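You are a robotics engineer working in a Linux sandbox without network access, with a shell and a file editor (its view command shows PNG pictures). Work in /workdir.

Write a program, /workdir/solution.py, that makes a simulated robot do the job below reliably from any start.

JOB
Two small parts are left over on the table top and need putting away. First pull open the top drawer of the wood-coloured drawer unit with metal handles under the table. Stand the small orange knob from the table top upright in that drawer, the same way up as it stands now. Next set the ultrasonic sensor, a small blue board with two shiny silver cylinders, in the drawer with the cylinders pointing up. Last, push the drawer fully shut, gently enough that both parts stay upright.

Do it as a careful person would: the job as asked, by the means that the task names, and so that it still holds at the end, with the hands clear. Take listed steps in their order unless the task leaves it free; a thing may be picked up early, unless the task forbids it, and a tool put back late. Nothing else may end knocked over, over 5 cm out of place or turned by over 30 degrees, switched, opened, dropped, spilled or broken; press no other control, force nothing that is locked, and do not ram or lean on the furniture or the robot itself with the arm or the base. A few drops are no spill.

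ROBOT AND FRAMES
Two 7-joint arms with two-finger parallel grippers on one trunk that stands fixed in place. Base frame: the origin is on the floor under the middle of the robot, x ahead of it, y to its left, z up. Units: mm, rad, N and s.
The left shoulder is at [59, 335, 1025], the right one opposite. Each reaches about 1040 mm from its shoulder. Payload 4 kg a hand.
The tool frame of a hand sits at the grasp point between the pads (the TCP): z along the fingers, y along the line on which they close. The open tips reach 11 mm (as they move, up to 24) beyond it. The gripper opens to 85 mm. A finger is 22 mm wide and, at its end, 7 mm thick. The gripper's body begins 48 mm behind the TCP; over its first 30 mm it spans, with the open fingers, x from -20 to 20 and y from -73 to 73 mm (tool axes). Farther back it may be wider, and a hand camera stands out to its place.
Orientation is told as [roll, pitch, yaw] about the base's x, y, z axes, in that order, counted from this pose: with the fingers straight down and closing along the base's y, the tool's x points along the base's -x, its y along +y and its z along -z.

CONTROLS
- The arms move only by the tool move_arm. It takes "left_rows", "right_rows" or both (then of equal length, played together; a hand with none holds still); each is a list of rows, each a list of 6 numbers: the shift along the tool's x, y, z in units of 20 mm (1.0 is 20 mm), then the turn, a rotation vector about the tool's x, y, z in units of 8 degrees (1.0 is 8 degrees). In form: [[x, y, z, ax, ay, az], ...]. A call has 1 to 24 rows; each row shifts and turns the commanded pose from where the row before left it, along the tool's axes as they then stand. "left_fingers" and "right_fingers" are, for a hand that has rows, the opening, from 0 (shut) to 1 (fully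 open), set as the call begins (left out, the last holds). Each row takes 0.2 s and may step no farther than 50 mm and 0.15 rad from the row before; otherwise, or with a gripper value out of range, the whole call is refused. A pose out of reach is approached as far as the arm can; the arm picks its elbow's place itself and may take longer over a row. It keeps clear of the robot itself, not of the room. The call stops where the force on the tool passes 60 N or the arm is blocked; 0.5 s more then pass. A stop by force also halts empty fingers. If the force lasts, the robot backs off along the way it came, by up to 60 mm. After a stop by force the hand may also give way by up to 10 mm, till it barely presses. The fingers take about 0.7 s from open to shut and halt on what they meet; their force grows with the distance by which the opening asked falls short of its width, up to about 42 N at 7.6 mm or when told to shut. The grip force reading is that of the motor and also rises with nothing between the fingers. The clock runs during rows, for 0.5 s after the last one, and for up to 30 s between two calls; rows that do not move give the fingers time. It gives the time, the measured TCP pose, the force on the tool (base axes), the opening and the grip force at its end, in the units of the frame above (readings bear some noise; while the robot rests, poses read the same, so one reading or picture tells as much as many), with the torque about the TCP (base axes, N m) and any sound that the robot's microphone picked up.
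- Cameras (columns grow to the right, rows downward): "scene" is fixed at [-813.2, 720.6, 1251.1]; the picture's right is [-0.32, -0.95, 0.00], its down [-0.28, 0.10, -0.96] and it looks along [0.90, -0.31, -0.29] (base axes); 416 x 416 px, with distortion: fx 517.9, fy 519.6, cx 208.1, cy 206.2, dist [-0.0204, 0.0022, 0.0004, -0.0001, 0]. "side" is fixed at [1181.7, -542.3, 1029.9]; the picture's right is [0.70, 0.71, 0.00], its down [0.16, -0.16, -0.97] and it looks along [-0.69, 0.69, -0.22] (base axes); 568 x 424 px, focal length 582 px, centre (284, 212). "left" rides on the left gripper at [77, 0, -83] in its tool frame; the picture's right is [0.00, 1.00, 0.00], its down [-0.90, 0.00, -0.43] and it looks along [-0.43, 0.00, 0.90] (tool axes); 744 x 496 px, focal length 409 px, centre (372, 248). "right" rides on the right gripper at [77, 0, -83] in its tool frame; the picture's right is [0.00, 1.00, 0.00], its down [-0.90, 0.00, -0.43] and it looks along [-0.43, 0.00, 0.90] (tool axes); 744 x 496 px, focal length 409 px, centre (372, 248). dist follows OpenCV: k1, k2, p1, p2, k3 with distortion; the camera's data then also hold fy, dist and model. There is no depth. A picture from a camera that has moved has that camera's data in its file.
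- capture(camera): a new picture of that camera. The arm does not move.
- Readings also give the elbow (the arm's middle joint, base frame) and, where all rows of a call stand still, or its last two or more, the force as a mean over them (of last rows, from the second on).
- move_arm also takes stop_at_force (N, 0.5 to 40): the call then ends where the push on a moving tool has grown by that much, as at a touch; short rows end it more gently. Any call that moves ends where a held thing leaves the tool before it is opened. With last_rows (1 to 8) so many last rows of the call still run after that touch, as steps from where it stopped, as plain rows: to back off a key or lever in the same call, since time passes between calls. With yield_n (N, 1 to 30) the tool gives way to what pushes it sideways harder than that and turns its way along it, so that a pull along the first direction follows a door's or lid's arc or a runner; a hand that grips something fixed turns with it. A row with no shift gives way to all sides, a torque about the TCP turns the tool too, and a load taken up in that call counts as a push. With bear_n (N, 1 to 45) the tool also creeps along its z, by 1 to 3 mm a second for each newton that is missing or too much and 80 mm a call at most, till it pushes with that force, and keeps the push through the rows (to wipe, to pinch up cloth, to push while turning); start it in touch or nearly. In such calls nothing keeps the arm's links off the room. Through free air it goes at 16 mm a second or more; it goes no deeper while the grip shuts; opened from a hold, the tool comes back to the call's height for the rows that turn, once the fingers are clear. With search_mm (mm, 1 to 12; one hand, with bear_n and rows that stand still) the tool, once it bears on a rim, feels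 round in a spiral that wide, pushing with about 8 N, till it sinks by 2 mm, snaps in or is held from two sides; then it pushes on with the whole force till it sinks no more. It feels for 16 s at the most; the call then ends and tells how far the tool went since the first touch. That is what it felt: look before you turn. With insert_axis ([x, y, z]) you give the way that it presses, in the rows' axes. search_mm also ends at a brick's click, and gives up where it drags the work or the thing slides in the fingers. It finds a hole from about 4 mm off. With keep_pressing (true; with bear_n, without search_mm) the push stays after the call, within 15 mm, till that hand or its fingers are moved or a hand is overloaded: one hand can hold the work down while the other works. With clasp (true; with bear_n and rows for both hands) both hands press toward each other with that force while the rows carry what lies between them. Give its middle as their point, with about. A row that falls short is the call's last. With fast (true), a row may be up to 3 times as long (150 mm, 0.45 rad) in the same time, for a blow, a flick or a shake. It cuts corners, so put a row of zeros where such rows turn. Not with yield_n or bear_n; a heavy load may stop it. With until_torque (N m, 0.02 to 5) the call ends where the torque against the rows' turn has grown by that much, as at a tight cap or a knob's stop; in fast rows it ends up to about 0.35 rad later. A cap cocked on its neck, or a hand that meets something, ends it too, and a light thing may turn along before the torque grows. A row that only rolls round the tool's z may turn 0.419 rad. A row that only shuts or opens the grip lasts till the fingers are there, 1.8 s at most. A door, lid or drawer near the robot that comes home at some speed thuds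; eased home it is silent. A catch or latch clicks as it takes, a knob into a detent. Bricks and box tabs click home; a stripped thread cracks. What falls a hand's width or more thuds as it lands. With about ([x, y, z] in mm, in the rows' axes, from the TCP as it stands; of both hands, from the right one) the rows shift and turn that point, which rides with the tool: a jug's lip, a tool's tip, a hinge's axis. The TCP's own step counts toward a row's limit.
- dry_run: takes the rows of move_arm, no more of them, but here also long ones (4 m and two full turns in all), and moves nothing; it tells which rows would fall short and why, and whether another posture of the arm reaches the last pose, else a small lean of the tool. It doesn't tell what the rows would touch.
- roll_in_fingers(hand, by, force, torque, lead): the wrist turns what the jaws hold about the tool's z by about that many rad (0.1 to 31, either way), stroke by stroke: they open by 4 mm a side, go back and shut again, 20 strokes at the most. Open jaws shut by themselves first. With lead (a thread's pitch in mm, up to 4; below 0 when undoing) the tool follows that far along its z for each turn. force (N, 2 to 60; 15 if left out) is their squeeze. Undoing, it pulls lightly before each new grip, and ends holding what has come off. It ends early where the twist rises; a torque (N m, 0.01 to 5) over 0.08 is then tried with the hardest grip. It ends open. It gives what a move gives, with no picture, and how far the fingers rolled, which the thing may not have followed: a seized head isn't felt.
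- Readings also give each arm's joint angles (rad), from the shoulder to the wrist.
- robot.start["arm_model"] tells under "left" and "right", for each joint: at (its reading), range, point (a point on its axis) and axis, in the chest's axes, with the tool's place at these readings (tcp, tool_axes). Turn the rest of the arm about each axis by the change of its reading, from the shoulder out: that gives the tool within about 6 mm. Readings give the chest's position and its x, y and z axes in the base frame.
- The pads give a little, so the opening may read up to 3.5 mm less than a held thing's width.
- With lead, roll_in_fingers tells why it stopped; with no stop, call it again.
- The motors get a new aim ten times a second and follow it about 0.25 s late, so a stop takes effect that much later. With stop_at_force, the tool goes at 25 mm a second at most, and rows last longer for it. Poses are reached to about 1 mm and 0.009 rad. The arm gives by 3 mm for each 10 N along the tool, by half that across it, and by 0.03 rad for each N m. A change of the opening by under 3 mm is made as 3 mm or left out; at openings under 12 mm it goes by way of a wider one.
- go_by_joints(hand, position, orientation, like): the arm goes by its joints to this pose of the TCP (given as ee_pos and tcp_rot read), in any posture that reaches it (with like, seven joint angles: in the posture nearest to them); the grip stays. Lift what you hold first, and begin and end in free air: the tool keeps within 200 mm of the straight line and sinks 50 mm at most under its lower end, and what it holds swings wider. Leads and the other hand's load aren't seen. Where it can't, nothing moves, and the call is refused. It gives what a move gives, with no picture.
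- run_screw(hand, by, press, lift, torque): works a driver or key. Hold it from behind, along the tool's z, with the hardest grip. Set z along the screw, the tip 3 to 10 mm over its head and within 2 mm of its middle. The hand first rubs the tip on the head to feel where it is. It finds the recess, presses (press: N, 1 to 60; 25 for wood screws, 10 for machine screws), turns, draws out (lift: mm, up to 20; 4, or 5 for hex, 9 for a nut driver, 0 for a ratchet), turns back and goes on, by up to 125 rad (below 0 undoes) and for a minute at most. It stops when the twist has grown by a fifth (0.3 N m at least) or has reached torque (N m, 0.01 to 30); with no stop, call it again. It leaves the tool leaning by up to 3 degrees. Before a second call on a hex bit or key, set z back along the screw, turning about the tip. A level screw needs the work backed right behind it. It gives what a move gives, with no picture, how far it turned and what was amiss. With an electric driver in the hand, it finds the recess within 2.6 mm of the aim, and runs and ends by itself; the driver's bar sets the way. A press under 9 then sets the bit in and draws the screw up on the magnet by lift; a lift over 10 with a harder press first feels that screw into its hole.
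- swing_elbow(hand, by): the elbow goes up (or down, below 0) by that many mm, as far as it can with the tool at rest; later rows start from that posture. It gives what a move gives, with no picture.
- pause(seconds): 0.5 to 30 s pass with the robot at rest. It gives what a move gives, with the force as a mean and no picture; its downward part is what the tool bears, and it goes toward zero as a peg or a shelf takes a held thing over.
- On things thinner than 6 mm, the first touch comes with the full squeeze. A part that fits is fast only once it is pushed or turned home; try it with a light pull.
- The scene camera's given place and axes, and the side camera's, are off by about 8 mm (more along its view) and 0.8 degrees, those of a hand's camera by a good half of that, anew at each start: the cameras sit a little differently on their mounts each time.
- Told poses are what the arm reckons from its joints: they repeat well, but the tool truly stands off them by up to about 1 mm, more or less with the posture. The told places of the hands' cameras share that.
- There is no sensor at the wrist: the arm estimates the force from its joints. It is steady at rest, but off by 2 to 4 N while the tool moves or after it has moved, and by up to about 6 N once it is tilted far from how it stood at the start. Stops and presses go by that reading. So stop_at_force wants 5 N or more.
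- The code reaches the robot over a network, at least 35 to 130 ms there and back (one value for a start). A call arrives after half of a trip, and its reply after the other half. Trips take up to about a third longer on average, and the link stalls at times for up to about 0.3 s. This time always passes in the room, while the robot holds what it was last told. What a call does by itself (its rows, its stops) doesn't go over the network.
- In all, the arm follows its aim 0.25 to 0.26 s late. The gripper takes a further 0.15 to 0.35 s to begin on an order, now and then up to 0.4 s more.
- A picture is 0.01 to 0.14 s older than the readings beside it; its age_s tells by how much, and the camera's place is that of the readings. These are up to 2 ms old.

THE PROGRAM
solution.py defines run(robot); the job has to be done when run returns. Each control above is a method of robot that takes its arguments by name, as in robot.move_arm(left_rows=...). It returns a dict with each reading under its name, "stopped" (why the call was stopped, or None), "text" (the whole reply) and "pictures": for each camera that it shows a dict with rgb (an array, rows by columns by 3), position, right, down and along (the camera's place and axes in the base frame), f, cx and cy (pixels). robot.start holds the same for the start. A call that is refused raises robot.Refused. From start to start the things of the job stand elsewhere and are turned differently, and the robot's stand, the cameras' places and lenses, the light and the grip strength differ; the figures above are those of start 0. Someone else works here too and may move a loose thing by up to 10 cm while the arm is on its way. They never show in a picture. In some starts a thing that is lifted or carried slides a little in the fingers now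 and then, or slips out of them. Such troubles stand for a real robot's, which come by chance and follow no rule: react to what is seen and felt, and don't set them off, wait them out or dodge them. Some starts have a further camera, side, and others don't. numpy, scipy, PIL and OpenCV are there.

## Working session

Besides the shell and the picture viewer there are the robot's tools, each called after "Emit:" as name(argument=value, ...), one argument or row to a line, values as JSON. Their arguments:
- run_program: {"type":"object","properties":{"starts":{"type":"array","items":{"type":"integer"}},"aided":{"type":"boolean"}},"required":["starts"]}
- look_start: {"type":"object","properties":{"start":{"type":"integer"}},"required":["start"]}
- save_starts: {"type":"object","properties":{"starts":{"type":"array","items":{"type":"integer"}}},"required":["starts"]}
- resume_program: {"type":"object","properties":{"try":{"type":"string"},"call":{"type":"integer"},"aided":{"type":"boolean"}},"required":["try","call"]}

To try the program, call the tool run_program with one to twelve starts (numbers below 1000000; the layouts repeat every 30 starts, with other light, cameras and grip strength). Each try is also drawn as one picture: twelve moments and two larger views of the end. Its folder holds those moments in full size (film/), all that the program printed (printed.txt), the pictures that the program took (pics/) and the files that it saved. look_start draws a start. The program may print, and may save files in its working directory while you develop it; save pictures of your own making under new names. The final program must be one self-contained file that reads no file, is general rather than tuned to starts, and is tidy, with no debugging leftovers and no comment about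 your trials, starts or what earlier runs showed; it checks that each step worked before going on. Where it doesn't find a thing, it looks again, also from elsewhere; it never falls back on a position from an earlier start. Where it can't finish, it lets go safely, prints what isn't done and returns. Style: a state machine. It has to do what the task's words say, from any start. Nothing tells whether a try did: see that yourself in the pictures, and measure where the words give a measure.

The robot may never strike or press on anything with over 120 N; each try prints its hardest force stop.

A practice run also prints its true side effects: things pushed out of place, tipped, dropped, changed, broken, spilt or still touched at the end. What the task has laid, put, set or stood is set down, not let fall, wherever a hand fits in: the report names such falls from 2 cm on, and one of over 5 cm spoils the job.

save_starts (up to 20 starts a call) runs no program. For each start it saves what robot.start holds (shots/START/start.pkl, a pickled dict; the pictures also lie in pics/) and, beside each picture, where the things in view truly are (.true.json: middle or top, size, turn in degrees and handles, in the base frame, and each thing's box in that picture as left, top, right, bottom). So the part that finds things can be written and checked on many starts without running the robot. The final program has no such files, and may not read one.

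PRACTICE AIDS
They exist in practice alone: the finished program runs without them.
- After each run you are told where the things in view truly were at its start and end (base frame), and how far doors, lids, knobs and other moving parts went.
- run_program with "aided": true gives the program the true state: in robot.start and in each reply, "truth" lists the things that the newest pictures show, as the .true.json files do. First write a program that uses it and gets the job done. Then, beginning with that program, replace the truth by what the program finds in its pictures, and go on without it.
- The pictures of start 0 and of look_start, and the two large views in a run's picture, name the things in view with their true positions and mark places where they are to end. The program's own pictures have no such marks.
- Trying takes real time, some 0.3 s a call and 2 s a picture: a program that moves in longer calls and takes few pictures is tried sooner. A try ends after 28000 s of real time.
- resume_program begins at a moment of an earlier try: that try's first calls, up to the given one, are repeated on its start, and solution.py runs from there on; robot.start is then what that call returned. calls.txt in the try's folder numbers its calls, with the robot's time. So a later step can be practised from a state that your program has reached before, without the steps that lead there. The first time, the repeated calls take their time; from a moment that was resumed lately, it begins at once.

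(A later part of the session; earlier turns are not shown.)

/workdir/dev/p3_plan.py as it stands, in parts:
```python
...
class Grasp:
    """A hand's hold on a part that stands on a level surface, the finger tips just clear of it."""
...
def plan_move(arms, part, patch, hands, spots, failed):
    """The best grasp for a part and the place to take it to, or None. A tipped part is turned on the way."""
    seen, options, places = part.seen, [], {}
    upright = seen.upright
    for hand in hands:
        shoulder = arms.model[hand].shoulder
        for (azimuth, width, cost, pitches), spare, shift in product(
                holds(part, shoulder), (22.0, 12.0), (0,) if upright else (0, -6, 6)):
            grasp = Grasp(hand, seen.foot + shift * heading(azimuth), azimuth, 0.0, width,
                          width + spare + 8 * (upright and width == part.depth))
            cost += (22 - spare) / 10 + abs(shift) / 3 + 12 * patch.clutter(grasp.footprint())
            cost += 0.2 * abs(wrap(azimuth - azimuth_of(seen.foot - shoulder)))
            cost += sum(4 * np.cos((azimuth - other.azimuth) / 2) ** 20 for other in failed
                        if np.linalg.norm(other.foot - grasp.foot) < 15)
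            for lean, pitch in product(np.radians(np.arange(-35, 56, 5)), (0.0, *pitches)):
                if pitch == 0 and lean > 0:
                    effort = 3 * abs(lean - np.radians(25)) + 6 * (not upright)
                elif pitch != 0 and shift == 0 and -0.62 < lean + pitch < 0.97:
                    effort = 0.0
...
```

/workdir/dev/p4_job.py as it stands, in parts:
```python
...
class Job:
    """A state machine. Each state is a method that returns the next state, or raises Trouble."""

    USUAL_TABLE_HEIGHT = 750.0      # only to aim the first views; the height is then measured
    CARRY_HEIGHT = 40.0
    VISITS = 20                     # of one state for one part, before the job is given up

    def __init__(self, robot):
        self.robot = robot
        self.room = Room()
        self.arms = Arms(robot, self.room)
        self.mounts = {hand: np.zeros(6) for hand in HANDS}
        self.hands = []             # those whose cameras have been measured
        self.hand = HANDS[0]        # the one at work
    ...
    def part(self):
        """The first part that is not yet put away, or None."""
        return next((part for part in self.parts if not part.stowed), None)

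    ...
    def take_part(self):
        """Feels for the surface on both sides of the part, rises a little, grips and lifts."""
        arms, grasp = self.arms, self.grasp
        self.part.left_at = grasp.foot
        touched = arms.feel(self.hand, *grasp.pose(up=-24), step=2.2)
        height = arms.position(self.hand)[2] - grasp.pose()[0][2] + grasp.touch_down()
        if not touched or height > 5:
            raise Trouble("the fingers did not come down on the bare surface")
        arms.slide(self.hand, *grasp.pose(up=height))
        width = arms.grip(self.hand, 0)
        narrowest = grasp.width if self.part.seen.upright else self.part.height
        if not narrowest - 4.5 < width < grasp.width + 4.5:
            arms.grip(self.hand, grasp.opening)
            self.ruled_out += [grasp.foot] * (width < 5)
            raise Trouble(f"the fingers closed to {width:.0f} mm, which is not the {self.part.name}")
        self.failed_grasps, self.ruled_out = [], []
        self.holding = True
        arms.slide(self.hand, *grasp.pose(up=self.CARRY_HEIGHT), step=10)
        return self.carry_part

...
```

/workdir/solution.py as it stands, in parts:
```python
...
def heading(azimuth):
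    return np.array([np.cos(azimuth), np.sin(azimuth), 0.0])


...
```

```bash
cd /workdir/dev && cat p0_head.py p2_motion.py
```

```text
"""Put the orange knob and the ultrasonic sensor away in the top drawer, and shut it.

Lengths are in mm and angles in rad, in the robot's base frame unless stated.
"""
from collections import Counter
from dataclasses import dataclass, replace
from functools import cached_property
from itertools import combinations, cycle, product

import cv2
import numpy as np
from scipy.optimize import least_squares
from scipy.spatial import ConvexHull
from scipy.spatial.transform import Rotation

HANDS = ("left", "right")
OTHER = {"left": "right", "right": "left"}
UP = np.array([0.0, 0.0, 1.0])
FINGERS_DOWN = np.diag([-1.0, 1.0, -1.0])
FULL_OPENING = 85.0
HALF_PAD = 11.0
CAMERA_AT = np.array([77.0, 0.0, -83.0])
CAMERA_LOOKS = np.array([-0.43, 0.0, 0.903])


class Trouble(Exception):
    """A step did not work; the message says what was found."""


# ---------------------------------------------------------------- geometry

def unit(v):
    return v / np.linalg.norm(v, axis=-1, keepdims=True)


def wrap(angle):
    return (angle + np.pi) % (2 * np.pi) - np.pi


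def heading(azimuth):
    return np.array([np.cos(azimuth), np.sin(azimuth), 0.0])


def azimuth_of(v):
    return float(np.arctan2(v[1], v[0]))


def turn_z(a):
    c, s, o = np.cos(a), np.sin(a), np.zeros_like(a)
    return np.stack([c, -s, o, s, c, o, o, o, o + 1], -1).reshape(np.shape(a) + (3, 3))


def turn_y(a):
    c, s, o = np.cos(a), np.sin(a), np.zeros_like(a)
    return np.stack([c, o, s, o, o + 1, o, -s, o, c], -1).reshape(np.shape(a) + (3, 3))


def tool_axes(azimuth, lean, roll=0.0):
    """Fingers leaning from straight down toward the azimuth; at roll 0 the camera is on top."""
    return turn_z(azimuth) @ turn_y(-lean) @ np.diag([1.0, -1.0, -1.0]) @ turn_z(roll)


def tip_reach(opening):
    """How far the finger tips reach beyond the TCP at this opening."""
    return np.sqrt(57.0 ** 2 - (opening / 2 - 5) ** 2) - 32.5


# ---------------------------------------------------------------- furniture

def box_distance(points, boxes):
    """The distance from each point to the nearest box; negative inside."""
    low, high = np.array(boxes, float).transpose(1, 2, 0)
    outside = np.array([np.maximum(low[axis] - points[..., axis, None], points[..., axis, None] - high[axis])
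                        for axis in range(3)])
    return (np.sqrt((np.maximum(outside, 0) ** 2).sum(0)) + np.minimum(outside.max(0), 0)).min(-1)


@dataclass
class Table:
    top: float
    inward: np.ndarray      # level unit vector from the front edge into the table
    edge: float             # the front edge is where point @ inward equals this

    THICKNESS = 36.0

    @cached_property
    def left(self):
        return np.cross(UP, self.inward)

    @cached_property
    def axes(self):
        return np.column_stack([self.inward, self.left, UP])

    @property
    def azimuth(self):
        return azimuth_of(self.inward)

    @property
    def ahead(self):
        """How far along the edge the place straight ahead of the robot is."""
        return self.edge / self.inward[0] * self.left[0]

    def point(self, depth, along, height=0.0):
        return self.axes @ [self.edge + depth, along, self.top + height]

    def depth(self, points):
        return points @ self.inward - self.edge

    def boxes(self):
        """The top, the frame under it and the tall things at the back, in the table's axes."""
        e, t = self.edge, self.top
        return [([e, -3000, t - 40], [3000, 3000, t]),
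                ([e + 65, -3000, t - 135], [3000, 3000, t]),
                ([e + 125, -3000, 0], [3000, 3000, t]),
                ([e + 420, -3000, t], [3000, 3000, t + 200])]


@dataclass
class Drawer:
    """The drawer's parts are laid out from the middle of its handle, in the table's axes."""
    table: Table
    shut: np.ndarray
    pulled: float = 0.0

    FLOOR = -26.0
    BAR_RADIUS = 6.0
    BAR_LENGTH = 170.0
    INSIDE_FRONT = 70.0
    INSIDE_HALF_WIDTH = 163.0

    @property
    def handle(self):
        return self.shut - self.table.inward * self.pulled

    def point(self, behind, aside, above=0.0):
        return self.handle + self.table.axes @ [behind, aside, self.FLOOR + above]

    def local(self, points):
        return (points - self.handle) @ self.table.axes

    def covers(self, points, margin=0.0):
        """Whether these points lie over the drawer's floor."""
        at = self.local(points)
        return ((at[..., 0] > self.INSIDE_FRONT + margin)
                & (np.abs(at[..., 1]) < self.INSIDE_HALF_WIDTH - margin))

    def boxes(self):
        w = self.INSIDE_HALF_WIDTH
        parts = [([-6, -90, -6], [36, 90, 6]),
                 ([36, -200, -60], [54, 200, 58]),
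                 ([54, -w, -60], [self.INSIDE_FRONT, w, 33]),
                 ([54, w, -60], [600, w + 14, 33]),
                 ([54, -w - 14, -60], [600, -w, 33]),
                 ([54, -w, -60], [600, w, self.FLOOR])]
        return list(self.handle @ self.table.axes + parts)


class Room:
    """What is known of the furniture, for keeping the arms clear of it."""

    TRUNK = [([-120, -470, 680], [160, 470, 740]), ([-90, -90, 0], [90, 90, 740])]

    def __init__(self):
        self.table = None
        self.drawer = None

    def clearance(self, centres, radii):
        """The smallest gap between the furniture and a set of balls (last but one axis)."""
        gap = box_distance(centres, self.TRUNK)
        if self.table:
            boxes = self.table.boxes() + (self.drawer.boxes() if self.drawer else [])
            gap = np.minimum(gap, box_distance(centres @ self.table.axes, boxes))
        return (gap - radii).min(-1)

    def catches(self, points):
        """Whether the table or the open drawer lies under these points."""
        return (self.table.depth(points) > 15) | self.drawer.covers(points, 35)


# ---------------------------------------------------------------- arms

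# Balls (x, y, z, radius in the tool frame) round the hand behind its fingers.
HAND_BALLS = np.array([
    [0, 0, -65, 28], [0, 48, -75, 22], [0, -48, -75, 22], [0, 0, -100, 42], [0, 0, -135, 44],
    [82, 0, -93, 26], [-44, 0, -98, 26], [58, 24, -152, 26], [58, -24, -152, 26],
    [0, 0, -185, 44], [0, 0, -245, 46]], float)


def finger_balls(opening):
    y, tip = opening / 2, tip_reach(opening)
    return np.array([[0, side * (y + out), tip - back, radius] for side in (-1, 1)
                     for out, back, radius in ((3, 8, 12), (7, 35, 15), (17, 62, 20))])


class Kinematics:
    """One arm as a shoulder, an elbow and a wrist, with the swing of the elbow left free."""

    SWINGS = np.radians(np.arange(-80.0, 81.0, 5.0))
    COMFORT = np.array([0.5, 0.4, 1.3, 0.25, 1.3, 0.5, 1.0])

    def __init__(self, start, hand):
        model = start["arm_model"][hand]
        chest, origin = np.array(start["chest axes"]).T, np.array(start["chest position"])
        points = np.array(model["point"]) @ chest.T + origin
        axes = np.array(model["axis"]) @ chest.T
        upper, fore = points[3] - points[1], points[5] - points[3]
        tool = chest @ model["tcp"] + origin - points[5]
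        self.low, self.high = np.array(model["range"]).T
        self.shoulder = np.array([points[0, 0], points[0, 1], points[1, 2]])
        self.lengths = np.linalg.norm([upper, fore, tool], axis=1)
        self.signs = np.sign([axes[0, 2], 1, axes[2] @ upper, 1, axes[4] @ fore, 1, axes[6] @ tool])

    def forward(self, joints):
        """Elbow, wrist, TCP and tool axes for any array of postures."""
        a = np.moveaxis(np.asarray(joints) * self.signs, -1, 0)
        axes = turn_z(a[0]) @ turn_y(a[1])
        elbow = self.shoulder + axes[..., 2] * self.lengths[0]
        axes = axes @ turn_z(a[2]) @ turn_y(a[3])
        wrist = elbow + axes[..., 2] * self.lengths[1]
        axes = axes @ turn_z(a[4]) @ turn_y(a[5]) @ turn_z(a[6] + np.pi)
        return elbow, wrist, wrist + axes[..., 2] * self.lengths[2], axes

    def stretch(self, position, axes):
        """The wrist's distance from the shoulder as a share of the most there can be."""
        wrist = position - axes[:, 2] * self.lengths[2]
        return np.linalg.norm(wrist - self.shoulder) / self.lengths[:2].sum()

    def postures(self, position, axes):
        """The postures for a pose, by wrist bend and elbow swing, and how awkward each is."""
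        upper, fore, tool = self.lengths
        line = position - axes[:, 2] * tool - self.shoulder
        span = np.clip(np.linalg.norm(line), upper - fore + 1, upper + fore - 1)
        along = unit(line)
        above = unit(UP - along * along[2])
        spread = np.arccos((upper ** 2 + span ** 2 - fore ** 2) / (2 * upper * span))
        arm = along * np.cos(spread) + np.sin(spread) * (
            np.outer(np.cos(self.SWINGS), above) + np.outer(np.sin(self.SWINGS), np.cross(above, along)))
        a1, a2 = np.arctan2(arm[:, 1], arm[:, 0]), np.arccos(arm[:, 2])
        frame = turn_z(a1) @ turn_y(a2)
        forearm = np.einsum("nji,nj->ni", frame, unit(along * span - arm * upper))
        a3, a4 = np.arctan2(forearm[:, 1], forearm[:, 0]), np.arccos(forearm[:, 2])
        rest = (frame @ turn_z(a3) @ turn_y(a4)).transpose(0, 2, 1) @ axes @ turn_z(np.pi)
        a5 = np.arctan2(rest[:, 1, 2], rest[:, 0, 2])
        a6 = np.arccos(np.clip(rest[:, 2, 2], -1, 1))
        a7 = np.arctan2(rest[:, 2, 1], -rest[:, 2, 0])
        joints = self.signs * np.concatenate([
            np.column_stack([a1, a2, a3, a4, a5, a6, a7]),
            np.column_stack([a1, a2, a3, a4, wrap(a5 + np.pi), -a6, wrap(a7 + np.pi)])])
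        spare = np.minimum(joints - self.low, self.high - joints)
        cost = 4 * (np.maximum(self.COMFORT - spare, 0) ** 2).sum(1) + 0.4 * np.tile(self.SWINGS, 2) ** 2
        cost += 0.15 * joints[:, 4] ** 2
        cost[spare.min(1) < 0.04] = np.inf
        if self.stretch(position, axes) > 0.98:
            cost[:] = np.inf
        return joints, cost

    def balls(self, joints, opening):
        """Centres and radii of balls that cover the arm in these postures."""
        elbow, wrist, tcp, axes = self.forward(joints)
        hand = np.vstack([finger_balls(opening), HAND_BALLS])
        links = [a + (b - a) * share for a, b in ((self.shoulder, elbow), (elbow, wrist))
                 for share in (0.25, 0.5, 0.75, 1.0)]
        centres = np.concatenate([tcp[..., None, :] + hand[:, :3] @ np.swapaxes(axes, -1, -2),
                                  np.stack(links, -2)], -2)
        return centres, np.concatenate([hand[:, 3], [55, 55, 60, 70, 55, 48, 45, 50]])


class Arms:
    """Moves the two arms and keeps their latest readings."""

    def __init__(self, robot, room):
        self.robot, self.room = robot, room
        self.reading = robot.start
        self.model = {hand: Kinematics(robot.start, hand) for hand in HANDS}
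        self.random = np.random.default_rng(0)
        self.barred = {hand: [] for hand in HANDS}      # postures that the arm could not be brought to

    def position(self, hand):
        return np.array(self.reading[hand + "_ee_pos"], float)

    def axes(self, hand):
        return Rotation.from_euler("xyz", self.reading[hand + "_tcp_rot"]).as_matrix() @ FINGERS_DOWN

    def joints(self, hand):
        return np.array(self.reading[hand + "_joint angles"], float)

    def opening(self, hand):
        return float(self.reading[hand + "_opening"])

    def play(self, hand, rows, **options):
        """Runs rows of any number; returns why they were stopped, or None."""
        rows = np.asarray(rows, float).tolist()
        for first in range(0, len(rows), 24):
            self.reading = self.robot.move_arm(**{hand + "_rows": rows[first:first + 24]}, **options)
            if self.reading["stopped"]:
                return self.reading["stopped"]
        return None

    def grip(self, hand, opening):
        """Sets the fingers; returns the opening that they reach."""
        self.play(hand, np.zeros((4, 6)), **{hand + "_fingers": min(opening / FULL_OPENING, 1.0)})
        return self.opening(hand)

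    def rows_to(self, hand, position, axes, step):
        begin = self.axes(hand)
        shift = position - self.position(hand)
        turn = np.zeros(3) if axes is None else Rotation.from_matrix(begin.T @ axes).as_rotvec()
        count = int(max(np.linalg.norm(shift) / step, np.linalg.norm(turn) / 0.08)) + 1
        frames = begin @ Rotation.from_rotvec(np.outer(np.arange(count) / count, turn)).as_matrix()
        return np.hstack([shift @ frames / 20, np.tile(turn / np.radians(8), (count, 1))]) / count

    def slide(self, hand, position, axes=None, step=15.0):
        """Moves the tool on a straight line, so many mm to a row."""
        stopped = self.play(hand, self.rows_to(hand, position, axes, step))
        if stopped or np.linalg.norm(self.position(hand) - position) > 8:
            raise Trouble(stopped or f"the {hand} hand fell short of its aim")

    def feel(self, hand, position, axes=None, step=2.0, force=6.0):
        """Moves the tool slowly on a straight line; tells whether it was stopped on the way."""
        return bool(self.play(hand, self.rows_to(hand, position, axes, step), stop_at_force=force))

    def clearance(self, hand, joints):
        """How far this arm, in these postures, stays from the furniture and the rest of the robot."""
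        other = OTHER[hand]
        centres, radii = self.model[hand].balls(joints, self.opening(hand))
        others, other_radii = self.model[other].balls(self.joints(other), self.opening(other))
        gap = self.room.clearance(centres, radii)
        for centre, radius in zip(others[9:], other_radii[9:]):
            apart = np.linalg.norm(centres - centre, axis=-1) - radii - radius
            gap = np.minimum(gap, apart.min(-1) - 20)
        for model, below in product(self.model.values(), (0, 100, 200)):
            apart = np.linalg.norm(centres - model.shoulder + below * UP, axis=-1) - radii - 80
            gap = np.minimum(gap, apart[..., :-8].min(-1))
        return gap

    def sequence(self, hand, poses):
        """The best postures for poses that follow on one another, and how awkward they are."""
        joints, costs = map(np.array, zip(*(self.model[hand].postures(*pose) for pose in poses)))
        steps = np.abs(np.diff(joints, axis=0)).max(-1, initial=0)
        cost = costs.max(0) + (np.maximum(steps - 0.5, 0) ** 2).sum(0)
        for barred in self.barred[hand]:
            cost[np.abs(joints[0] - barred).max(1) < 0.25] += 5
        best = np.argmin(cost + 0.01 * np.abs(joints[0] - self.joints(hand)).sum(1))
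        return joints[:, best], cost[best]

    def posture(self, hand, poses):
        path, cost = self.sequence(hand, poses)
        return path[0], cost

    def route(self, hand, goal, carrying):
        """Postures that lead clear of everything to the goal, or None. A load stays over furniture."""
        model, begin = self.model[hand], self.joints(hand)
        ends = np.array([begin, goal])
        wanted = min(40.0, self.clearance(hand, ends).min() - 2)
        ceiling = model.forward(ends)[2][:, 2].max() + 15
        shares = np.linspace(0, 1, 16)[:, None]
        best, middle = (np.inf, None), ends.mean(0)
        for spread in (0.0, 0.12, 0.25, 0.12, 0.5, 0.12, 0.06):
            vias = middle + spread * self.random.normal(size=(150 if spread else 1, 7))
            vias = np.clip(vias, model.low + 0.1, model.high - 0.1)[:, None]
            paths = np.concatenate([begin + (vias - begin) * shares, vias + (goal - vias) * shares], 1)
            fault = np.maximum(wanted - self.clearance(hand, paths).min(1), 0)
            if carrying:
                _, _, tcp, axes = model.forward(paths)
                fault += 40 * (~self.room.catches(tcp)).mean(1)
                fault += 0.1 * np.maximum(tcp[..., 2].max(1) - ceiling, 0)
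                fault += 20 * np.maximum(np.abs(axes[..., 2, 1]).max(1) - 0.25, 0)
            if spread == 0 and fault[0] == 0:
                return [goal]
            cost = fault + 3 * np.linalg.norm(vias[:, 0] - ends.mean(0), axis=1)
            pick = np.argmin(cost)
            if cost[pick] < best[0]:
                best, middle = (cost[pick], paths[pick]), vias[pick, 0]
        return [middle, goal] if self.clearance(hand, best[1]).min() > min(wanted, 18.0) - 3 else None

    def swing(self, hand, goal, pose=None, splits=3):
        """Goes by the joints to a posture; a way that is too bowed for one move is halved."""
        model, begin = self.model[hand], self.joints(hand)
        shares = np.linspace(0, 1, 12)[:, None]
        way = model.forward(begin + (goal - begin) * shares)[2]
        bow = np.linalg.norm(way - way[0] - (way[-1] - way[0]) * shares, axis=1).max()
        sag = way[[0, -1], 2].min() - way[:, 2].min()
        if (bow < 160 and sag < 35) or not splits:
            position, axes = pose or model.forward(goal)[2:]
            angles = Rotation.from_matrix(axes @ FINGERS_DOWN).as_euler("xyz")
            try:
                self.reading = self.robot.go_by_joints(
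                    hand=hand, position=position.tolist(), orientation=angles.tolist(), like=goal.tolist())
            except self.robot.Refused:
                if not splits:
                    raise
            else:
                if self.reading["stopped"]:
                    raise Trouble(self.reading["stopped"])
                return
        self.swing(hand, (begin + goal) / 2, None, splits - 1)
        self.swing(hand, goal, pose, splits - 1)

    def travel(self, hand, position, axes, then=(), carrying=False):
        """Goes through free air to a pose, in a posture that also suits the poses that follow."""
        goal, cost = self.posture(hand, [(position, axes), *then])
        if not np.isfinite(cost):
            raise Trouble(f"a pose is out of reach of the {hand} arm")
        route = self.route(hand, goal, carrying) or self.route(hand, goal, carrying)
        if route is None and not carrying:
            for joints in self.route(hand, self.posture(hand, [self.rest(hand)])[0], False) or []:
                self.swing(hand, joints)
            route = self.route(hand, goal, False)
        if route is None:
            self.barred[hand].append(goal)
            raise Trouble(f"no clear way for the {hand} arm")
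        try:
            for joints in route:
                self.swing(hand, joints, (position, axes) if joints is goal else None)
        except self.robot.Refused:
            self.barred[hand].append(goal)
            raise

    def viewpoint(self, hand, aim, azimuth, lean, roll, distance):
        """A pose that points the camera at a place as nearly in the way asked as can be, or None."""
        best = (np.inf, None)
        for turn, tilt, scale in product((0, -0.3, 0.3, -0.6, 0.6), (0, -0.15, 0.15, -0.3, 0.3, -0.5, 0.5),
                                         (1, 0.85, 1.15, 0.7)):
            cost = 3 * turn ** 2 + 8 * tilt ** 2 + 6 * (scale - 1) ** 2
            if cost < best[0]:
                axes = tool_axes(azimuth + turn, lean + tilt, roll)
                position = aim - axes @ (CAMERA_AT + CAMERA_LOOKS * distance * scale)
                joints, awkward = self.posture(hand, [(position, axes)])
                if cost + awkward < best[0] and self.room.clearance(
                        *self.model[hand].balls(joints, FULL_OPENING)) > 40:
                    best = (cost + awkward, (position, axes))
        return best[1]

    def rest(self, hand):
        """A pose out of the way, high on the arm's own side."""
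        shoulder = self.model[hand].shoulder
        azimuth = 0.7 * np.sign(shoulder[1])
        return shoulder + 400 * heading(azimuth) + 20 * UP, tool_axes(azimuth, 0.2)

    def park(self, hand):
        if np.linalg.norm(self.rest(hand)[0] - self.position(hand)) > 20:
            self.travel(hand, *self.rest(hand))
```

```bash
cd /workdir/dev && cat p1a_pics.py p1b_handle.py p1c_parts.py; cat build.sh spy.py
```

```text
# ---------------------------------------------------------------- pictures

class Picture:
    """A hand camera's picture. The mount holds that camera's measured shift and turn."""

    def __init__(self, shot, mount, tool_position, tool_frame, opening):
        self.rgb = np.asarray(shot["rgb"], np.float32)
        self.mount = mount
        self.told_position = np.array(shot["position"], float)
        self.told_axes = Rotation.from_matrix(
            np.column_stack([shot["right"], shot["down"], shot["along"]])).as_matrix()
        self.lens = np.array([[shot["f"], 0, shot["cx"] - 0.5], [0, shot["f"], shot["cy"] - 0.5], [0, 0, 1]])
        self.free = np.ones(self.rgb.shape[:2], np.float32)
        inner, tip = opening / 2 - 1.5, tip_reach(opening) + 1.5
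        for side in (-1, 1):
            finger = [(x * half, side * y, z) for x in (-1, 1) for half, y, z in (
                (12, inner, tip), (12, inner + 10, tip), (12, inner, tip - 38))]
            knuckle = [(x * half, side * y, z) for x in (-1, 1) for half, y, z in (
                (13, inner + 2, tip - 20), (16, inner + 16, tip - 20), (21, inner + 40, tip - 48),
                (21, 75, -55), (21, 0, -55))]
            for corners in (finger, knuckle):
                pixels = self.project(tool_position + np.array(corners) @ tool_frame.T)
                cv2.fillConvexPoly(self.free, cv2.convexHull(pixels.astype(np.int32)), 0)

    def pose(self, mount=None):
        mount = self.mount if mount is None else mount
        return (self.told_position + self.told_axes @ mount[:3],
                self.told_axes @ Rotation.from_rotvec(mount[3:]).as_matrix())

    def project(self, points):
        position, axes = self.pose()
        seen = (points - position) @ axes @ self.lens.T
        return np.where(seen[..., 2:] > 5, seen[..., :2] / np.maximum(seen[..., 2:], 5), -1000.0)

    def on_level(self, pixels, height, mount=None):
        """Where the rays through these pixels meet a level plane."""
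        position, axes = self.pose(mount)
        rays = np.column_stack([pixels, np.ones(len(pixels))]) @ np.linalg.inv(self.lens).T @ axes.T
        return position + rays * (height - position[2]) / np.minimum(rays[:, 2:], -1e-3)

    def sample(self, image, points):
        """The image's values at an array of rows of points, and which of the points are in view."""
        pixels = self.project(points).astype(np.float32)
        values = cv2.remap(image, pixels, None, cv2.INTER_LINEAR, borderMode=cv2.BORDER_REPLICATE)
        return values, cv2.remap(self.free, pixels, None, cv2.INTER_LINEAR) > 0.99

    def logs(self, blur):
        return np.log(cv2.GaussianBlur(self.rgb, (0, 0), blur) + 8)

    def warmth(self, blur):
        """High for orange, low for grey and blue, much the same in light and shade."""
        logs = self.logs(blur)
        return logs[..., 0] - logs[..., 2]


def grid(origin, across, down, columns, rows):
    """Points on a plane, at these distances from the origin along two directions."""
    return origin + rows[:, None, None] * down + columns[None, :, None] * across


def level_grid(centre, reach, step):
    steps = np.arange(-reach, reach + step / 2, step)
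    return grid(centre, heading(0), heading(-np.pi / 2), steps, steps)


# ---------------------------------------------------------------- finding the table

def find_edge(pictures, top):
    """The table, from the line where the grey floor gives way to the orange top."""
    points = level_grid(np.array([500.0, 0.0, top]), 1000, 5.0)
    slopes = np.zeros(points.shape[:2] + (2,))
    for picture in pictures:
        warmth, seen = picture.sample(picture.warmth(2.5), points)
        seen = cv2.erode(seen.astype(np.uint8), np.ones((3, 3)))
        down, across = np.gradient(warmth)
        slopes += np.clip(np.stack([across, -down], -1), -0.15, 0.15) * seen[..., None]
    used = slopes.any(-1)
    best = (40.0, None)
    for azimuth in np.radians(np.arange(-75.0, 75.1, 1.0)):
        inward = heading(azimuth)
        bins = np.maximum(points[used] @ inward / 5, 0).astype(int)
        rise = np.convolve(np.bincount(bins, slopes[used] @ inward[:2], 100), np.ones(8), "same") * 5
        rise[:50] = 0
        if rise.max() > best[0]:
            best = (rise.max(), Table(top, inward, 5.0 * rise.argmax()))
    return best[1] and fit_edge(pictures, best[1])


def fit_edge(pictures, table):
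    """Fits the edge finely. From outside, the lower side of the top is what stands out."""
    depths, found = np.arange(-45.0, 45.0), []
    for picture in pictures:
        level = -Table.THICKNESS if table.depth(picture.pose()[0]) < 0 else 0.0
        along = picture.pose()[0] @ table.left + np.arange(-500.0, 500.0, 2.0)
        points = grid(table.point(0, 0, level), table.inward, table.left, depths, along)
        warmth, seen = picture.sample(picture.warmth(1.2), points)
        slope = np.gradient(cv2.GaussianBlur(warmth, (9, 9), 2), axis=1)
        clear = seen[:, 25:-25].all(1) & ((slope * seen).max(1) > 0.025)
        found.append(np.column_stack([along, depths[(slope * seen).argmax(1)]])[clear])
    along, depth = np.vstack(found).T
    if len(along) < 60:
        return None
    offset, skew = least_squares(lambda line: line[0] + line[1] * along - depth,
                                 [np.median(depth), 0.0], loss="cauchy", f_scale=3.0).x
    inward = unit(table.inward - skew * table.left)
    return Table(table.top, inward, table.point(offset, 0) @ inward)


def calibrate(pictures, table, aim):
    """Measures one camera's mount, and returns the table's height, from views of the same grain."""
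    sift, found = cv2.SIFT_create(2500, contrastThreshold=0.015), []
    points = level_grid(aim, 330, 0.9)
    for picture in pictures:
        grey, seen = picture.sample(picture.logs(0.6)[..., 1], points)
        grain = np.clip(128 + 400 * (grey - cv2.GaussianBlur(grey, (0, 0), 12)), 0, 255).astype(np.uint8)
        warmth = picture.sample(picture.warmth(1.5), points)[0]
        seen &= table.depth(points) > 0
        if not seen.any():
            return None
        wood = seen & (warmth > 0.6 * np.median(warmth[seen]))
        keys, marks = sift.detectAndCompute(grain, cv2.erode(wood.astype(np.uint8), np.ones((13, 13))))
        spots = np.array([key.pt for key in keys]).reshape(-1, 2)
        places = points[0, 0] + spots @ [points[0, 1] - points[0, 0], points[1, 0] - points[0, 0]]
        found.append((picture, places, marks))
    pairs = []
    for (a, at_a, marks_a), (b, at_b, marks_b) in combinations(found, 2):
        if min(len(at_a), len(at_b)) < 20:
            continue
        matches = np.array([(m.queryIdx, m.trainIdx) for m, n in cv2.BFMatcher().knnMatch(marks_a, marks_b, 2)
                            if m.distance < 0.85 * n.distance], int).reshape(-1, 2)
        from_a, from_b = at_a[matches[:, 0]], at_b[matches[:, 1]]
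        near = np.linalg.norm(from_a - from_b, axis=1) < 90
        if near.sum() < 12:
            continue
        from_a, from_b = from_a[near], from_b[near]
        flat = cv2.findHomography(from_a[:, :2], from_b[:, :2], cv2.RANSAC, 1.5)[1].ravel() > 0
        if flat.sum() >= 12:
            pairs.append((a, a.project(from_a[flat]), b, b.project(from_b[flat])))
    if len(pairs) < 2:
        return None

    def misfit(x):
        gaps = [(a.on_level(in_a, x[6], x[:6]) - b.on_level(in_b, x[6], x[:6]))[:, :2].ravel()
                * np.sqrt(min(1.0, 25 / len(in_a))) for a, in_a, b, in_b in pairs]
        return np.concatenate(gaps + [x[:3] / 8, x[3:6] / 0.016])

    fit = least_squares(misfit, np.append(np.zeros(6), table.top), loss="soft_l1", f_scale=0.5,
                        x_scale=[1, 1, 1, 0.003, 0.003, 0.003, 1])
    pictures[0].mount[:] = fit.x[:6]
    return fit.x[6]


# ---------------------------------------------------------------- finding the handle

def find_handles(picture, table):
    """The middles of the metal bars under the table, highest first. A bar's length gives its distance."""
    step, camera = 0.002, picture.pose()[0]
    dips, sides = np.arange(0.0, 1.7, step), np.arange(-1.0, 1.0, step)

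    def ray(dip, side):
        return np.stack(np.broadcast_arrays(np.cos(dip), side, -np.sin(dip)), -1) @ table.axes.T

    warmth, seen = picture.sample(picture.warmth(1.0), camera + 300 * ray(dips[:, None], sides))
    without_posts = cv2.morphologyEx(warmth, cv2.MORPH_CLOSE, np.ones((1, 41)))
    grey = cv2.morphologyEx(without_posts, cv2.MORPH_BLACKHAT, np.ones((35, 1))) * seen
    bars = []
    for x, y, width, height, area in cv2.connectedComponentsWithStats((grey > 0.15).astype(np.uint8))[2][1:]:
        around = np.s_[max(y - 2, 0):y + height + 2, max(x - 8, 0):x + width + 8]
        if width < 80 or not 10 < width ** 2 / area < 45 or not seen[around].all():
            continue
        patch = grey[around]
        profile = patch.max(0)
        first = np.argmax(profile > np.median(profile[8:28]) / 2) - 0.5
        last = len(profile) - 0.5 - np.argmax(profile[::-1] > np.median(profile[-28:-8]) / 2)
        weights = np.minimum(patch, np.median(profile) / 2).sum(1)
        distance = Drawer.BAR_LENGTH / ((last - first) * step) + Drawer.BAR_RADIUS
        middle = camera + distance * ray(np.average(dips[around[0]], weights=weights),
                                         sides[around[1]][0] + (first + last) / 2 * step)
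        if table.depth(middle) < 200 and 100 < middle[2] < table.top - 60:
            bars.append(middle)
    return sorted(bars, key=lambda middle: -middle[2])


# ---------------------------------------------------------------- finding the parts

LIKENESS = 0.46
TIPPED_LIKENESS = 0.29


@dataclass
class Sighting:
    foot: np.ndarray        # the middle of the part where it stands
    score: float            # how like the part it is, up to 1
    azimuth: float = 0.0    # across the sensor's board; of a tipped part, where its top has gone
    tilt: float = 0.0       # how far it is tipped

    @property
    def upright(self):
        return self.tilt == 0

    @property
    def on_side(self):
        return 0 < self.tilt < np.pi


def spokes(count):
    return turn_z(np.arange(count) * 2 * np.pi / count)[..., 0]


def roundness(across, along):
    """From changes of colour across and along a rim: near 1 on a true rim, near 0 elsewhere."""
    across, along = (np.sqrt(np.einsum("...i,...i", step, step)) for step in (across, along))
    return (across - along) / (across + along + 0.04)


def edge_field(image, faint):
    """The direction of the edges as two images, its angle doubled so that its sign does not count."""
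    down, across = np.gradient(image, axis=(0, 1))
    strength = (across ** 2 + down ** 2).sum(-1) + faint ** 2
    return np.array([cv2.GaussianBlur(term.sum(-1) / strength, (0, 0), 0.9)
                     for term in (across ** 2 - down ** 2, 2 * across * down)])


def correlate(image, kernel):
    return cv2.filter2D(image, -1, kernel)


class Patch:
    """Part of a level surface as one picture shows it; circles are given as (height, radius)."""

    def __init__(self, picture, centre, reach):
        self.picture, self.centre = picture, centre
        self.feet = level_grid(centre, reach, 1.0)
        pixels_per_mm = picture.lens[0, 0] / np.linalg.norm(picture.pose()[0] - centre)
        self.logs = picture.logs(max(0.6, 0.4 * pixels_per_mm))
        self.bare = np.median(picture.sample(self.logs, level_grid(centre, 60, 4.0))[0], axis=(0, 1))

    def search(self, height, radius, least, count):
        """The feet of the clearest circles of one size."""
        logs, seen = self.picture.sample(self.logs, self.feet + height * UP)
        down, across = (1.6 * slope for slope in np.gradient(logs, axis=(0, 1)))
        score = np.zeros(seen.shape, np.float32)
        for x, y, _ in spokes(20)[:10].astype(np.float32):
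            rim = roundness(x * across + y * down, x * down - y * across) * seen
            for shift in (radius, -radius):
                score += cv2.warpAffine(rim, np.array([[1, 0, shift * x], [0, 1, shift * y]], float),
                                        seen.shape[::-1]) / 20
        peak = (score == cv2.dilate(score, np.ones((11, 11)))) & (score > least) & seen
        return self.feet[peak][np.argsort(-score[peak])[:count]]

    def rim(self, feet, height, radius):
        """How clearly a circle shows over each of these feet."""
        out = spokes(32)
        points = feet[:, None] + height * UP + radius * out
        steps = []
        for direction in (0.8 * out, 0.8 * np.cross(UP, out)):
            (a, seen), (b, _) = (self.picture.sample(self.logs, points + side * direction) for side in (1, -1))
            steps.append((a - b) * seen[..., None])
        return roundness(*steps).mean(1)

    def fit(self, foot, circles):
        """The foot near this one over which the circles show best."""
        feet = level_grid(foot, 3.0, 0.5).reshape(-1, 3)
        scores = np.mean([self.rim(feet, *circle) for circle in circles], 0)
        return Sighting(feet[scores.argmax()].copy(), float(scores.max()))

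    def colours(self, foot, height, radius):
        """The logs of red, green and blue round a circle."""
        return self.picture.sample(self.logs, foot + height * UP + radius * spokes(24)[None])[0][0]

    def clutter(self, points):
        """The share of these points where the colour is not that of the bare surface."""
        logs, seen = self.picture.sample(self.logs, points)
        tint = np.linalg.norm(np.diff(logs - self.bare, axis=-1), axis=-1)
        return float(np.mean(np.where(seen, np.clip((tint - 0.2) / 0.2, 0, 1), 0.3)))

    def sketch(self, solids):
        """(points, painted) solids at the patch's middle as the camera would see them, as a small image.

        Its channels are the normal (doubled on bare metal), the area covered and the area painted.
        """
        sight = self.centre - self.picture.pose()[0]
        image = np.zeros((5, 213, 213), np.float32)
        for points, painted in sorted(solids, key=lambda solid: -solid[0].mean(0) @ sight):
            flat = (points - np.outer(points[:, 2], sight / sight[2]))[:, :2] * [1, -1]
            corners, hull = np.round(3 * flat + 106).astype(np.int32), ConvexHull(points)
            for face, normal in zip(hull.simplices, hull.equations[:, :3]):
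                if normal @ sight < 0:
                    for channel, value in zip(image, (*(normal * (2 - painted)), 1, painted)):
                        cv2.fillConvexPoly(channel, corners[face], float(value))
        return image.reshape(5, 71, 3, 71, 3).mean((2, 4)).transpose(1, 2, 0)

    def match(self, shapes, paint):
        """Where any of some (solids, sighting) pairs fits: by its paint and its edges along and across."""
        logs, seen = self.picture.sample(self.logs, self.feet)
        edges, paints = edge_field(logs, 0.08) * seen, paint(logs - self.bare) * seen
        scores = []
        for solids, sighting in shapes:
            sketch = self.sketch(solids)
            outline = edge_field(cv2.GaussianBlur(sketch, (0, 0), 0.5), 0.2)
            whole, painted = sketch[..., 3], sketch[..., 4]
            window = cv2.dilate(whole, cv2.getStructuringElement(cv2.MORPH_ELLIPSE, (9, 9)))
            across = outline[0] * np.cos(2 * sighting.azimuth) > outline[1] * np.sin(2 * sighting.azimuth)
            agreement = np.prod([np.maximum(sum(map(correlate, edges, outline * half)), 0)
                                 for half in (across, ~across)], 0)
            energy = (outline ** 2).sum() * correlate((edges ** 2).sum(0) + 0.1, window)
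            colour = 1 - (painted.sum() + correlate(paints, window - 2 * painted)) / whole.sum()
            scores.append(2 * np.sqrt(agreement / energy * np.maximum(colour, 0)))
        best = np.max(scores, 0) * cv2.erode(seen.astype(np.uint8), np.ones((15, 15)))
        peaks = (best == cv2.dilate(best, np.ones((31, 31)))) & (best > TIPPED_LIKENESS)
        return [replace(shapes[index][1], foot=foot, score=float(score))
                for index, foot, score in zip(np.argmax(scores, 0)[peaks], self.feet[peaks], best[peaks])]


def find_knobs(patch):
    """Upright knobs: a smooth disc, orange or glaring, over a wider skirt."""
    found = []
    for foot in patch.search(15.0, 6.7, 0.25, 30):
        knob = patch.fit(foot, [(15.0, 6.7), (15.0, 6.9), (2.0, 10.0)])
        knob.score = min(knob.score, float(patch.rim(knob.foot[None], 15.0, 6.8)[0]))
        middle, top, around = (np.median(patch.colours(knob.foot, *circle), axis=0)
                               for circle in ((15.0, 1.5), (15.0, 4.0), (0.0, 20.0)))
        (red, green, blue), contrast = top, top - around
        smooth = np.abs(middle - top).max() < 0.1
        stands_out = contrast[0] > 0.08 or contrast[0] - contrast[2] > 0.5
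        orange = red - blue > 0.5 and 0.15 < red - green < 0.9
        glaring = contrast[0] > 0.2 and red > 5.4
        if knob.score > LIKENESS and smooth and stands_out and (orange or glaring):
            found.append(knob)
    return found


def find_sensors(patch):
    """Upright sensors: two bright rings side by side, each round a grey mesh."""
    rings = []
    for foot in patch.search(16.0, 6.0, 0.25, 30):
        ring = patch.fit(foot, [(16.0, 6.0), (16.0, 8.0)])
        mesh, metal = (patch.colours(ring.foot, 16.0, radius).mean(0) for radius in (4.0, 7.1))
        if ring.score > LIKENESS and mesh[0] - mesh[2] < 0.7 and metal[2] > mesh[2]:
            rings.append(ring)
    return [Sighting((a.foot + b.foot) / 2, (a.score + b.score) / 2, azimuth_of(np.cross(UP, a.foot - b.foot)))
            for a, b in combinations(rings, 2) if abs(np.linalg.norm(a.foot - b.foot) - 26.0) < 2.5]


def frustum(centre, low, high):
    """Points round an upright solid of revolution whose ends are given as (height, radius)."""
    return np.vstack([centre + height * UP + radius * spokes(24) for height, radius in (low, high)])


@dataclass
class Part:
    name: str
    find: object            # finds it in a patch where it stands upright
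    solids: list            # its shape as convex solids: (points, whether it has the paint)
    paint: object           # how much a colour, told against the bare surface, is its paint: 0 to 1
    side_tilts: list        # how far it is tipped when it lies on one of its sides
    width: float            # along its y
    depth: float            # along its x; None if it is round
    height: float
    seen: Sighting = None
    left_at: np.ndarray = None      # where the fingers last had to do with it
    fell: bool = False
    stowed: bool = False

    @property
    def handled(self):
        return self.left_at is not None

    def extent(self, tilt):
        """The low and high corner of the box round the part when it is tipped toward its x."""
        corners = np.vstack([points for points, _ in self.solids]) @ turn_y(tilt).T
        return corners.min(0), corners.max(0)

    def find_tipped(self, patch):
        """Finds it in a patch where it lies in any other way."""
        shapes = []
        for tilt, count in (*product(self.side_tilts, [36]), (np.pi, 18 if self.depth else 1)):
            low, high = self.extent(tilt)
            foot = np.append((low + high)[:2] / 2, low[2])
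            for azimuth in np.radians(10) * np.arange(count):
                solids = [((points @ turn_y(tilt).T - foot) @ turn_z(azimuth).T, painted)
                          for points, painted in self.solids]
                shapes.append((solids, Sighting(None, 0.0, azimuth, tilt)))
        return patch.match(shapes, self.paint)


def make_parts():
    origin, aside = np.zeros(3), 13 * heading(np.pi / 2)
    knob = [(frustum(origin, (3.5, 7.9), (15.0, 6.8)), True), (frustum(origin, (0.0, 10.0), (3.5, 10.0)), True)]
    sensor = [(np.array(list(product((-10, 10), (-22.5, 22.5), (2.2, 3.8)))), True),
              *((frustum(centre, (4.0, 8.0), (16.0, 8.0)), False) for centre in (aside, -aside))]

    def orange(tint):
        warmer = tint[..., 0] - tint[..., 2]
        return np.clip(np.maximum(warmer / 0.7, (tint[..., 0] + warmer) / 0.3), 0, 1)

    def dark_blue(tint):
        return np.clip(-tint[..., 0] / 0.8, 0, 1) * np.clip((tint[..., 2] - tint[..., 0]) / 0.3 + 0.3, 0, 1)

    return [Part("knob", find_knobs, knob, orange, np.radians([90]), 20.0, None, 15.0),
            Part("sensor", find_sensors, sensor, dark_blue, np.radians([101, 125]), 43.0, 18.0, 16.0)]
#!/bin/bash
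cd /workdir/dev; cat p0_head.py p2_motion.py p1a_pics.py p1b_handle.py p1c_parts.py p3_plan.py p4_job.py "$@" > ../solution.py; python3 -m py_compile ../solution.py && wc -l ../solution.py; python3 -m pyflakes ../solution.py 2>/dev/null


# ---- dev logging
import builtins,pickle,time,traceback
def log(*a): builtins.print(*a,file=open('log.txt','a'))
def print(*a): log('!!',*a); builtins.print(*[str(x)[:110] for x in a])
class Spy:
    def __init__(s,r):
        s.r=r; s.start=r.start; s.Refused=r.Refused; s.last=r.start; s.n=0; s.truth=None
    def __getattr__(s,n):
        def f(**k):
            try: o=getattr(s.r,n)(**k)
            except s.Refused as e: log('   REFUSED',n,str(e)[:100],k.get('position'),k.get('like')); raise
            s.last=o; s.n+=1; s.truth=o.get('truth',s.truth)
            if n in('move_arm','go_by_joints'):
                h=k.get('hand') or ('left' if 'left_rows' in k else 'right')
                log('  ',s.n,n[:2],h[0],o['time_s'],o[h+'_ee_pos'],'F',o[h+'_force'],'op',o[h+'_opening'],o[h+'_grip_force'],'q',np.round(o[h+'_joint angles'],2).tolist(),'dq',round(float(np.abs(np.array(k['like'])-o[h+'_joint angles']).max()),2) if 'like' in k else '',(o['stopped'] or '')[:90],o.get('heard') or '')
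            return o
        return f
STATES='find_table measure_table find_handle open_drawer shut_drawer check_drawer find_part plan_part approach_part take_part carry_part set_part_down check_parts recover give_up finish'.split()
class Dev(Job):
    cnt=0; tag=''
    def picture(s,hand,shots=None):
        p=super().picture(hand,shots)
        if not shots:
            pickle.dump(dict(pic=dict(s.robot.last['pictures'][hand]),hand=hand,tag=s.tag,truth=s.robot.last.get('truth'),pos=s.arms.position(hand),axes=s.arms.axes(hand),op=s.arms.opening(hand),mount=s.mounts[hand].copy(),table=s.table and (s.table.top,s.table.inward,s.table.edge)),open(f'c{s.cnt:02d}_{s.tag}.pkl','wb')); log('   pic',s.cnt); s.cnt+=1
        return p
    def spot(s,part,picture,centre,reach,tipped=False):
        r=super().spot(part,picture,centre,reach,tipped); log('   spot',part.name,np.round(centre),r and (r.foot.round(1).tolist(),round(r.score,2),round(float(np.degrees(r.azimuth))),'side' if r.on_side else 'upright' if r.upright else 'down',round(float(np.degrees(r.tilt))))); return r
    def top_handle(s,*a):
        r=super().top_handle(*a); log('   bar',None if r is None else r.round(1)); return r
def traced(name):
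    def f(s):
        s.tag=name; g=s.grasp if name=='approach_part' else s.place; t=time.process_time()
        log('STATE',name,(g.hand,g.foot.round().tolist(),round(float(np.degrees(g.azimuth))),round(float(np.degrees(g.lean))),round(float(g.width)),'gap',round(float(g.gap(s.room)))) if name in('approach_part','set_part_down') else (s.stroke.hand,round(s.stroke.roll),s.stroke.skew,s.stroke.length,s.drawer.shut.round(1)) if name=='open_drawer' else (round(s.table.top,1),round(float(np.degrees(s.table.azimuth)),2),round(s.table.edge,1),s.hands) if name=='find_handle' else '')
        try: return getattr(Job,name)(s)
        finally: log('   cpu',round(time.process_time()-t,1))
    f.__name__=name; return f
for n in STATES: setattr(Dev,n,traced(n))
def run(robot):
    try: Dev(Spy(robot)).run()
    except Exception: log(traceback.format_exc()); raise
```

```bash
cd /workdir/dev && python3 - <<'E'
import re
s=open('p4_job.py').read()
s=s.replace("VISITS = 20 ","VISITS = 30 ")
old="""        narrowest = grasp.width if self.part.seen.upright else self.part.height
        if not narrowest - 4.5 < width < grasp.width + 4.5:
"""
new="""        least, most = (grasp.width,) * 2 if self.part.seen.upright else (self.part.height, grasp.opening - 8)
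        if not least - 4.5 < width < most + 4.5:
"""
assert old in s
s=s.replace(old,new)
open('p4_job.py','w').write(s)
s=open('p3_plan.py').read()
old="""            grasp = Grasp(hand, seen.foot + shift * heading(azimuth), azimuth, 0.0, width,
                          width + spare + 8 * (upright and width == part.depth))
"""
new="""            pins = 8 * bool(part.depth and width != part.width)
            grasp = Grasp(hand, seen.foot + shift * heading(azimuth), azimuth, 0.0, width, width + spare + pins)
"""
assert old in s
s=s.replace(old,new)
open('p3_plan.py','w').write(s)
E
./build.sh; awk 'length>118' ../solution.py; ls /workdir /workdir/runs | head -80; cat rep.py; cat cov.py | head -50
```

```text
1521 ../solution.py
/workdir:
__pycache__
dev
mont.py
pics
runs
shots
solution.py
start0
summ.py
summ2.py
view

/workdir/runs:
003_start4
004_start2
005_start2
006_start0
006_start2
007_start0
007_start5
008_start1
008_start11
008_start14
008_start2
008_start21
008_start29
008_start3
008_start4
008_start6
008_start7
008_start8
008_start9
009_start6
009_start7
010_start6
010_start7
011_start10
011_start12
011_start15
012_start19
012_start22
013_start10
013_start13
013_start16
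013_start21
014_start30
014_start31
014_start33
014_start35
014_start37
014_start38
014_start58
014_start59
015_start42
015_start43
015_start44
015_start47
015_start49
016_start32
016_start34
016_start39
016_start41
016_start46
017_start60
017_start61
017_start62
017_start63
017_start64
017_start65
017_start66
017_start67
017_start68
017_start69
017_start70
017_start71
018_start72
018_start89
018_start95
019_start72
import sys,glob,pickle,re
for d in sorted(glob.glob(f'/workdir/runs/{sys.argv[1]}_start*')):
    last={}
    for f in sorted(glob.glob(d+'/c*.pkl')):
        for t in pickle.load(open(f,'rb')).get('truth') or []:
            if t['name'] in('spare knob','ultrasonic sensor'): last[t['name'][-6:]]=(t.get('tilt'),t['centre'][2])
    L=open(d+'/log.txt').read().split('\n'); print(d[14:],last,'refused',sum('REFUSED' in l for l in L),'maxcpu',max(float(l.split()[1]) for l in L if l.startswith('   cpu')))
    prev=''
    for l in L:
        if re.match(r'\s+\d+ (go|mo)',l): prev=l
        if l.startswith('!!') and 'job is done' not in l: print('    ',l[3:70],'@',re.search(r'\[.*?\]',prev).group(0))
        if len(sys.argv)>2 and re.match('STATE (approach|set_part|open)',l): print('      ',l[6:])
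        if 'spot' in l and re.search('side|down',l): print('     ',l)
import sys
from lib import *
exec(open('p3_plan.py').read()); exec(open('p4_job.py').read())
class R:
    class Refused(Exception): pass
class P:
    def clutter(s,p): return 0.0
def job(i):
    r=R(); r.start=pickle.load(open(f'/workdir/shots/{i}/start.pkl','rb')); j=Job(r)
    j.room.table=true_table(i); j.room.drawer=Drawer(j.table,true_handle(i)[0]); j.hands=[h for h in HANDS if j.table.depth(j.arms.model[h].shoulder)>-800]
    j.stroke=plan_stroke(j.arms,j.drawer,j.hands); j.drawer.pulled=j.stroke.length; j.overview=[P()]; j.patch=P(); return j
def sample(j,rng):
    k=rng.integers(2); part=j.parts[k]
    if k: j.parts[0].stowed=True; j.parts[0].seen=Sighting(j.drawer.point(195,50*rng.choice([-1,1])),1.)
    else: j.parts[0].stowed=False
    j.parts[1].seen=None
    lie=rng.choice(['on its side','upside down'],p=[.75,.25] if k==0 else [.5,.5]); az=rng.uniform(0,2*np.pi)
    sd=70 if (k==0 and lie=='on its side') else 45
    b,a=rng.normal(170,sd),rng.normal(0,sd*1.5)
    hx,hy=((7.5,10) if lie=='on its side' else (10,10)) if k==0 else ((8,22.5) if lie=='on its side' else (10,22.5))
    d=az-j.table.azimuth; ex=abs(hx*np.cos(d))+abs(hy*np.sin(d)); ey=abs(hx*np.sin(d))+abs(hy*np.cos(d))
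    if k==0: ex=min(ex,11.5);ey=min(ey,11.5)
    b=max(b,70+ex); a=np.clip(a,-163+ey,163-ey)
    part.seen=Sighting(j.drawer.point(b,a)+np.append(rng.normal(0,1.5,2),0),.5,az,np.pi if lie[0]=='u' else rng.choice(part.side_tilts)); return part,(round(b),round(a),round(np.degrees(wrap(d))))
if __name__=='__main__':
    n=0;ok=0;T=[]
    for i in range(int(sys.argv[1]),30,int(sys.argv[2])):
        j=job(i); rng=np.random.default_rng(i)
        for _ in range(int(sys.argv[3])):
            part,w=sample(j,rng)
            if part is j.parts[1] and np.linalg.norm(part.seen.foot-j.parts[0].seen.foot)<40: continue
            t=time.process_time(); m=plan_move(j.arms,part,j.patch,j.hands,j.spots(),[]); T.append(time.process_time()-t); n+=1; ok+=bool(m)
            if not m: print(i,j.stroke.length,part.name,round(float(np.degrees(part.seen.tilt))),w,round(T[-1],1),flush=True)
    print(ok,n,'cpu mean',np.mean(T).round(1),'max',np.max(T).round(1))
```

```bash
cd /workdir/dev && (OMP_NUM_THREADS=1 timeout 550 python3 cov.py 0 2 4 > /tmp/c0.txt & OMP_NUM_THREADS=1 timeout 550 python3 cov.py 1 2 4 > /tmp/c1.txt; wait); cat /tmp/c0.txt /tmp/c1.txt; ./build.sh spy.py
```

```text
2 340 sensor 125 (94, 121, -67) 0.4
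18 340 sensor 180 (120, 136, 101) 0.4
26 340 knob 90 (80, -152, -162) 0.4
28 340 sensor 125 (186, 146, 64) 0.4
54 58 cpu mean 7.8 max 30.3
1 340 knob 90 (240, -152, 175) 0.5
9 340 sensor 125 (86, 95, 157) 0.5
11 340 knob 90 (80, 152, -19) 0.4
13 340 knob 90 (79, 152, -174) 0.5
17 340 knob 180 (161, -152, -67) 0.7
48 53 cpu mean 9.3 max 32.0
1563 ../solution.py
```

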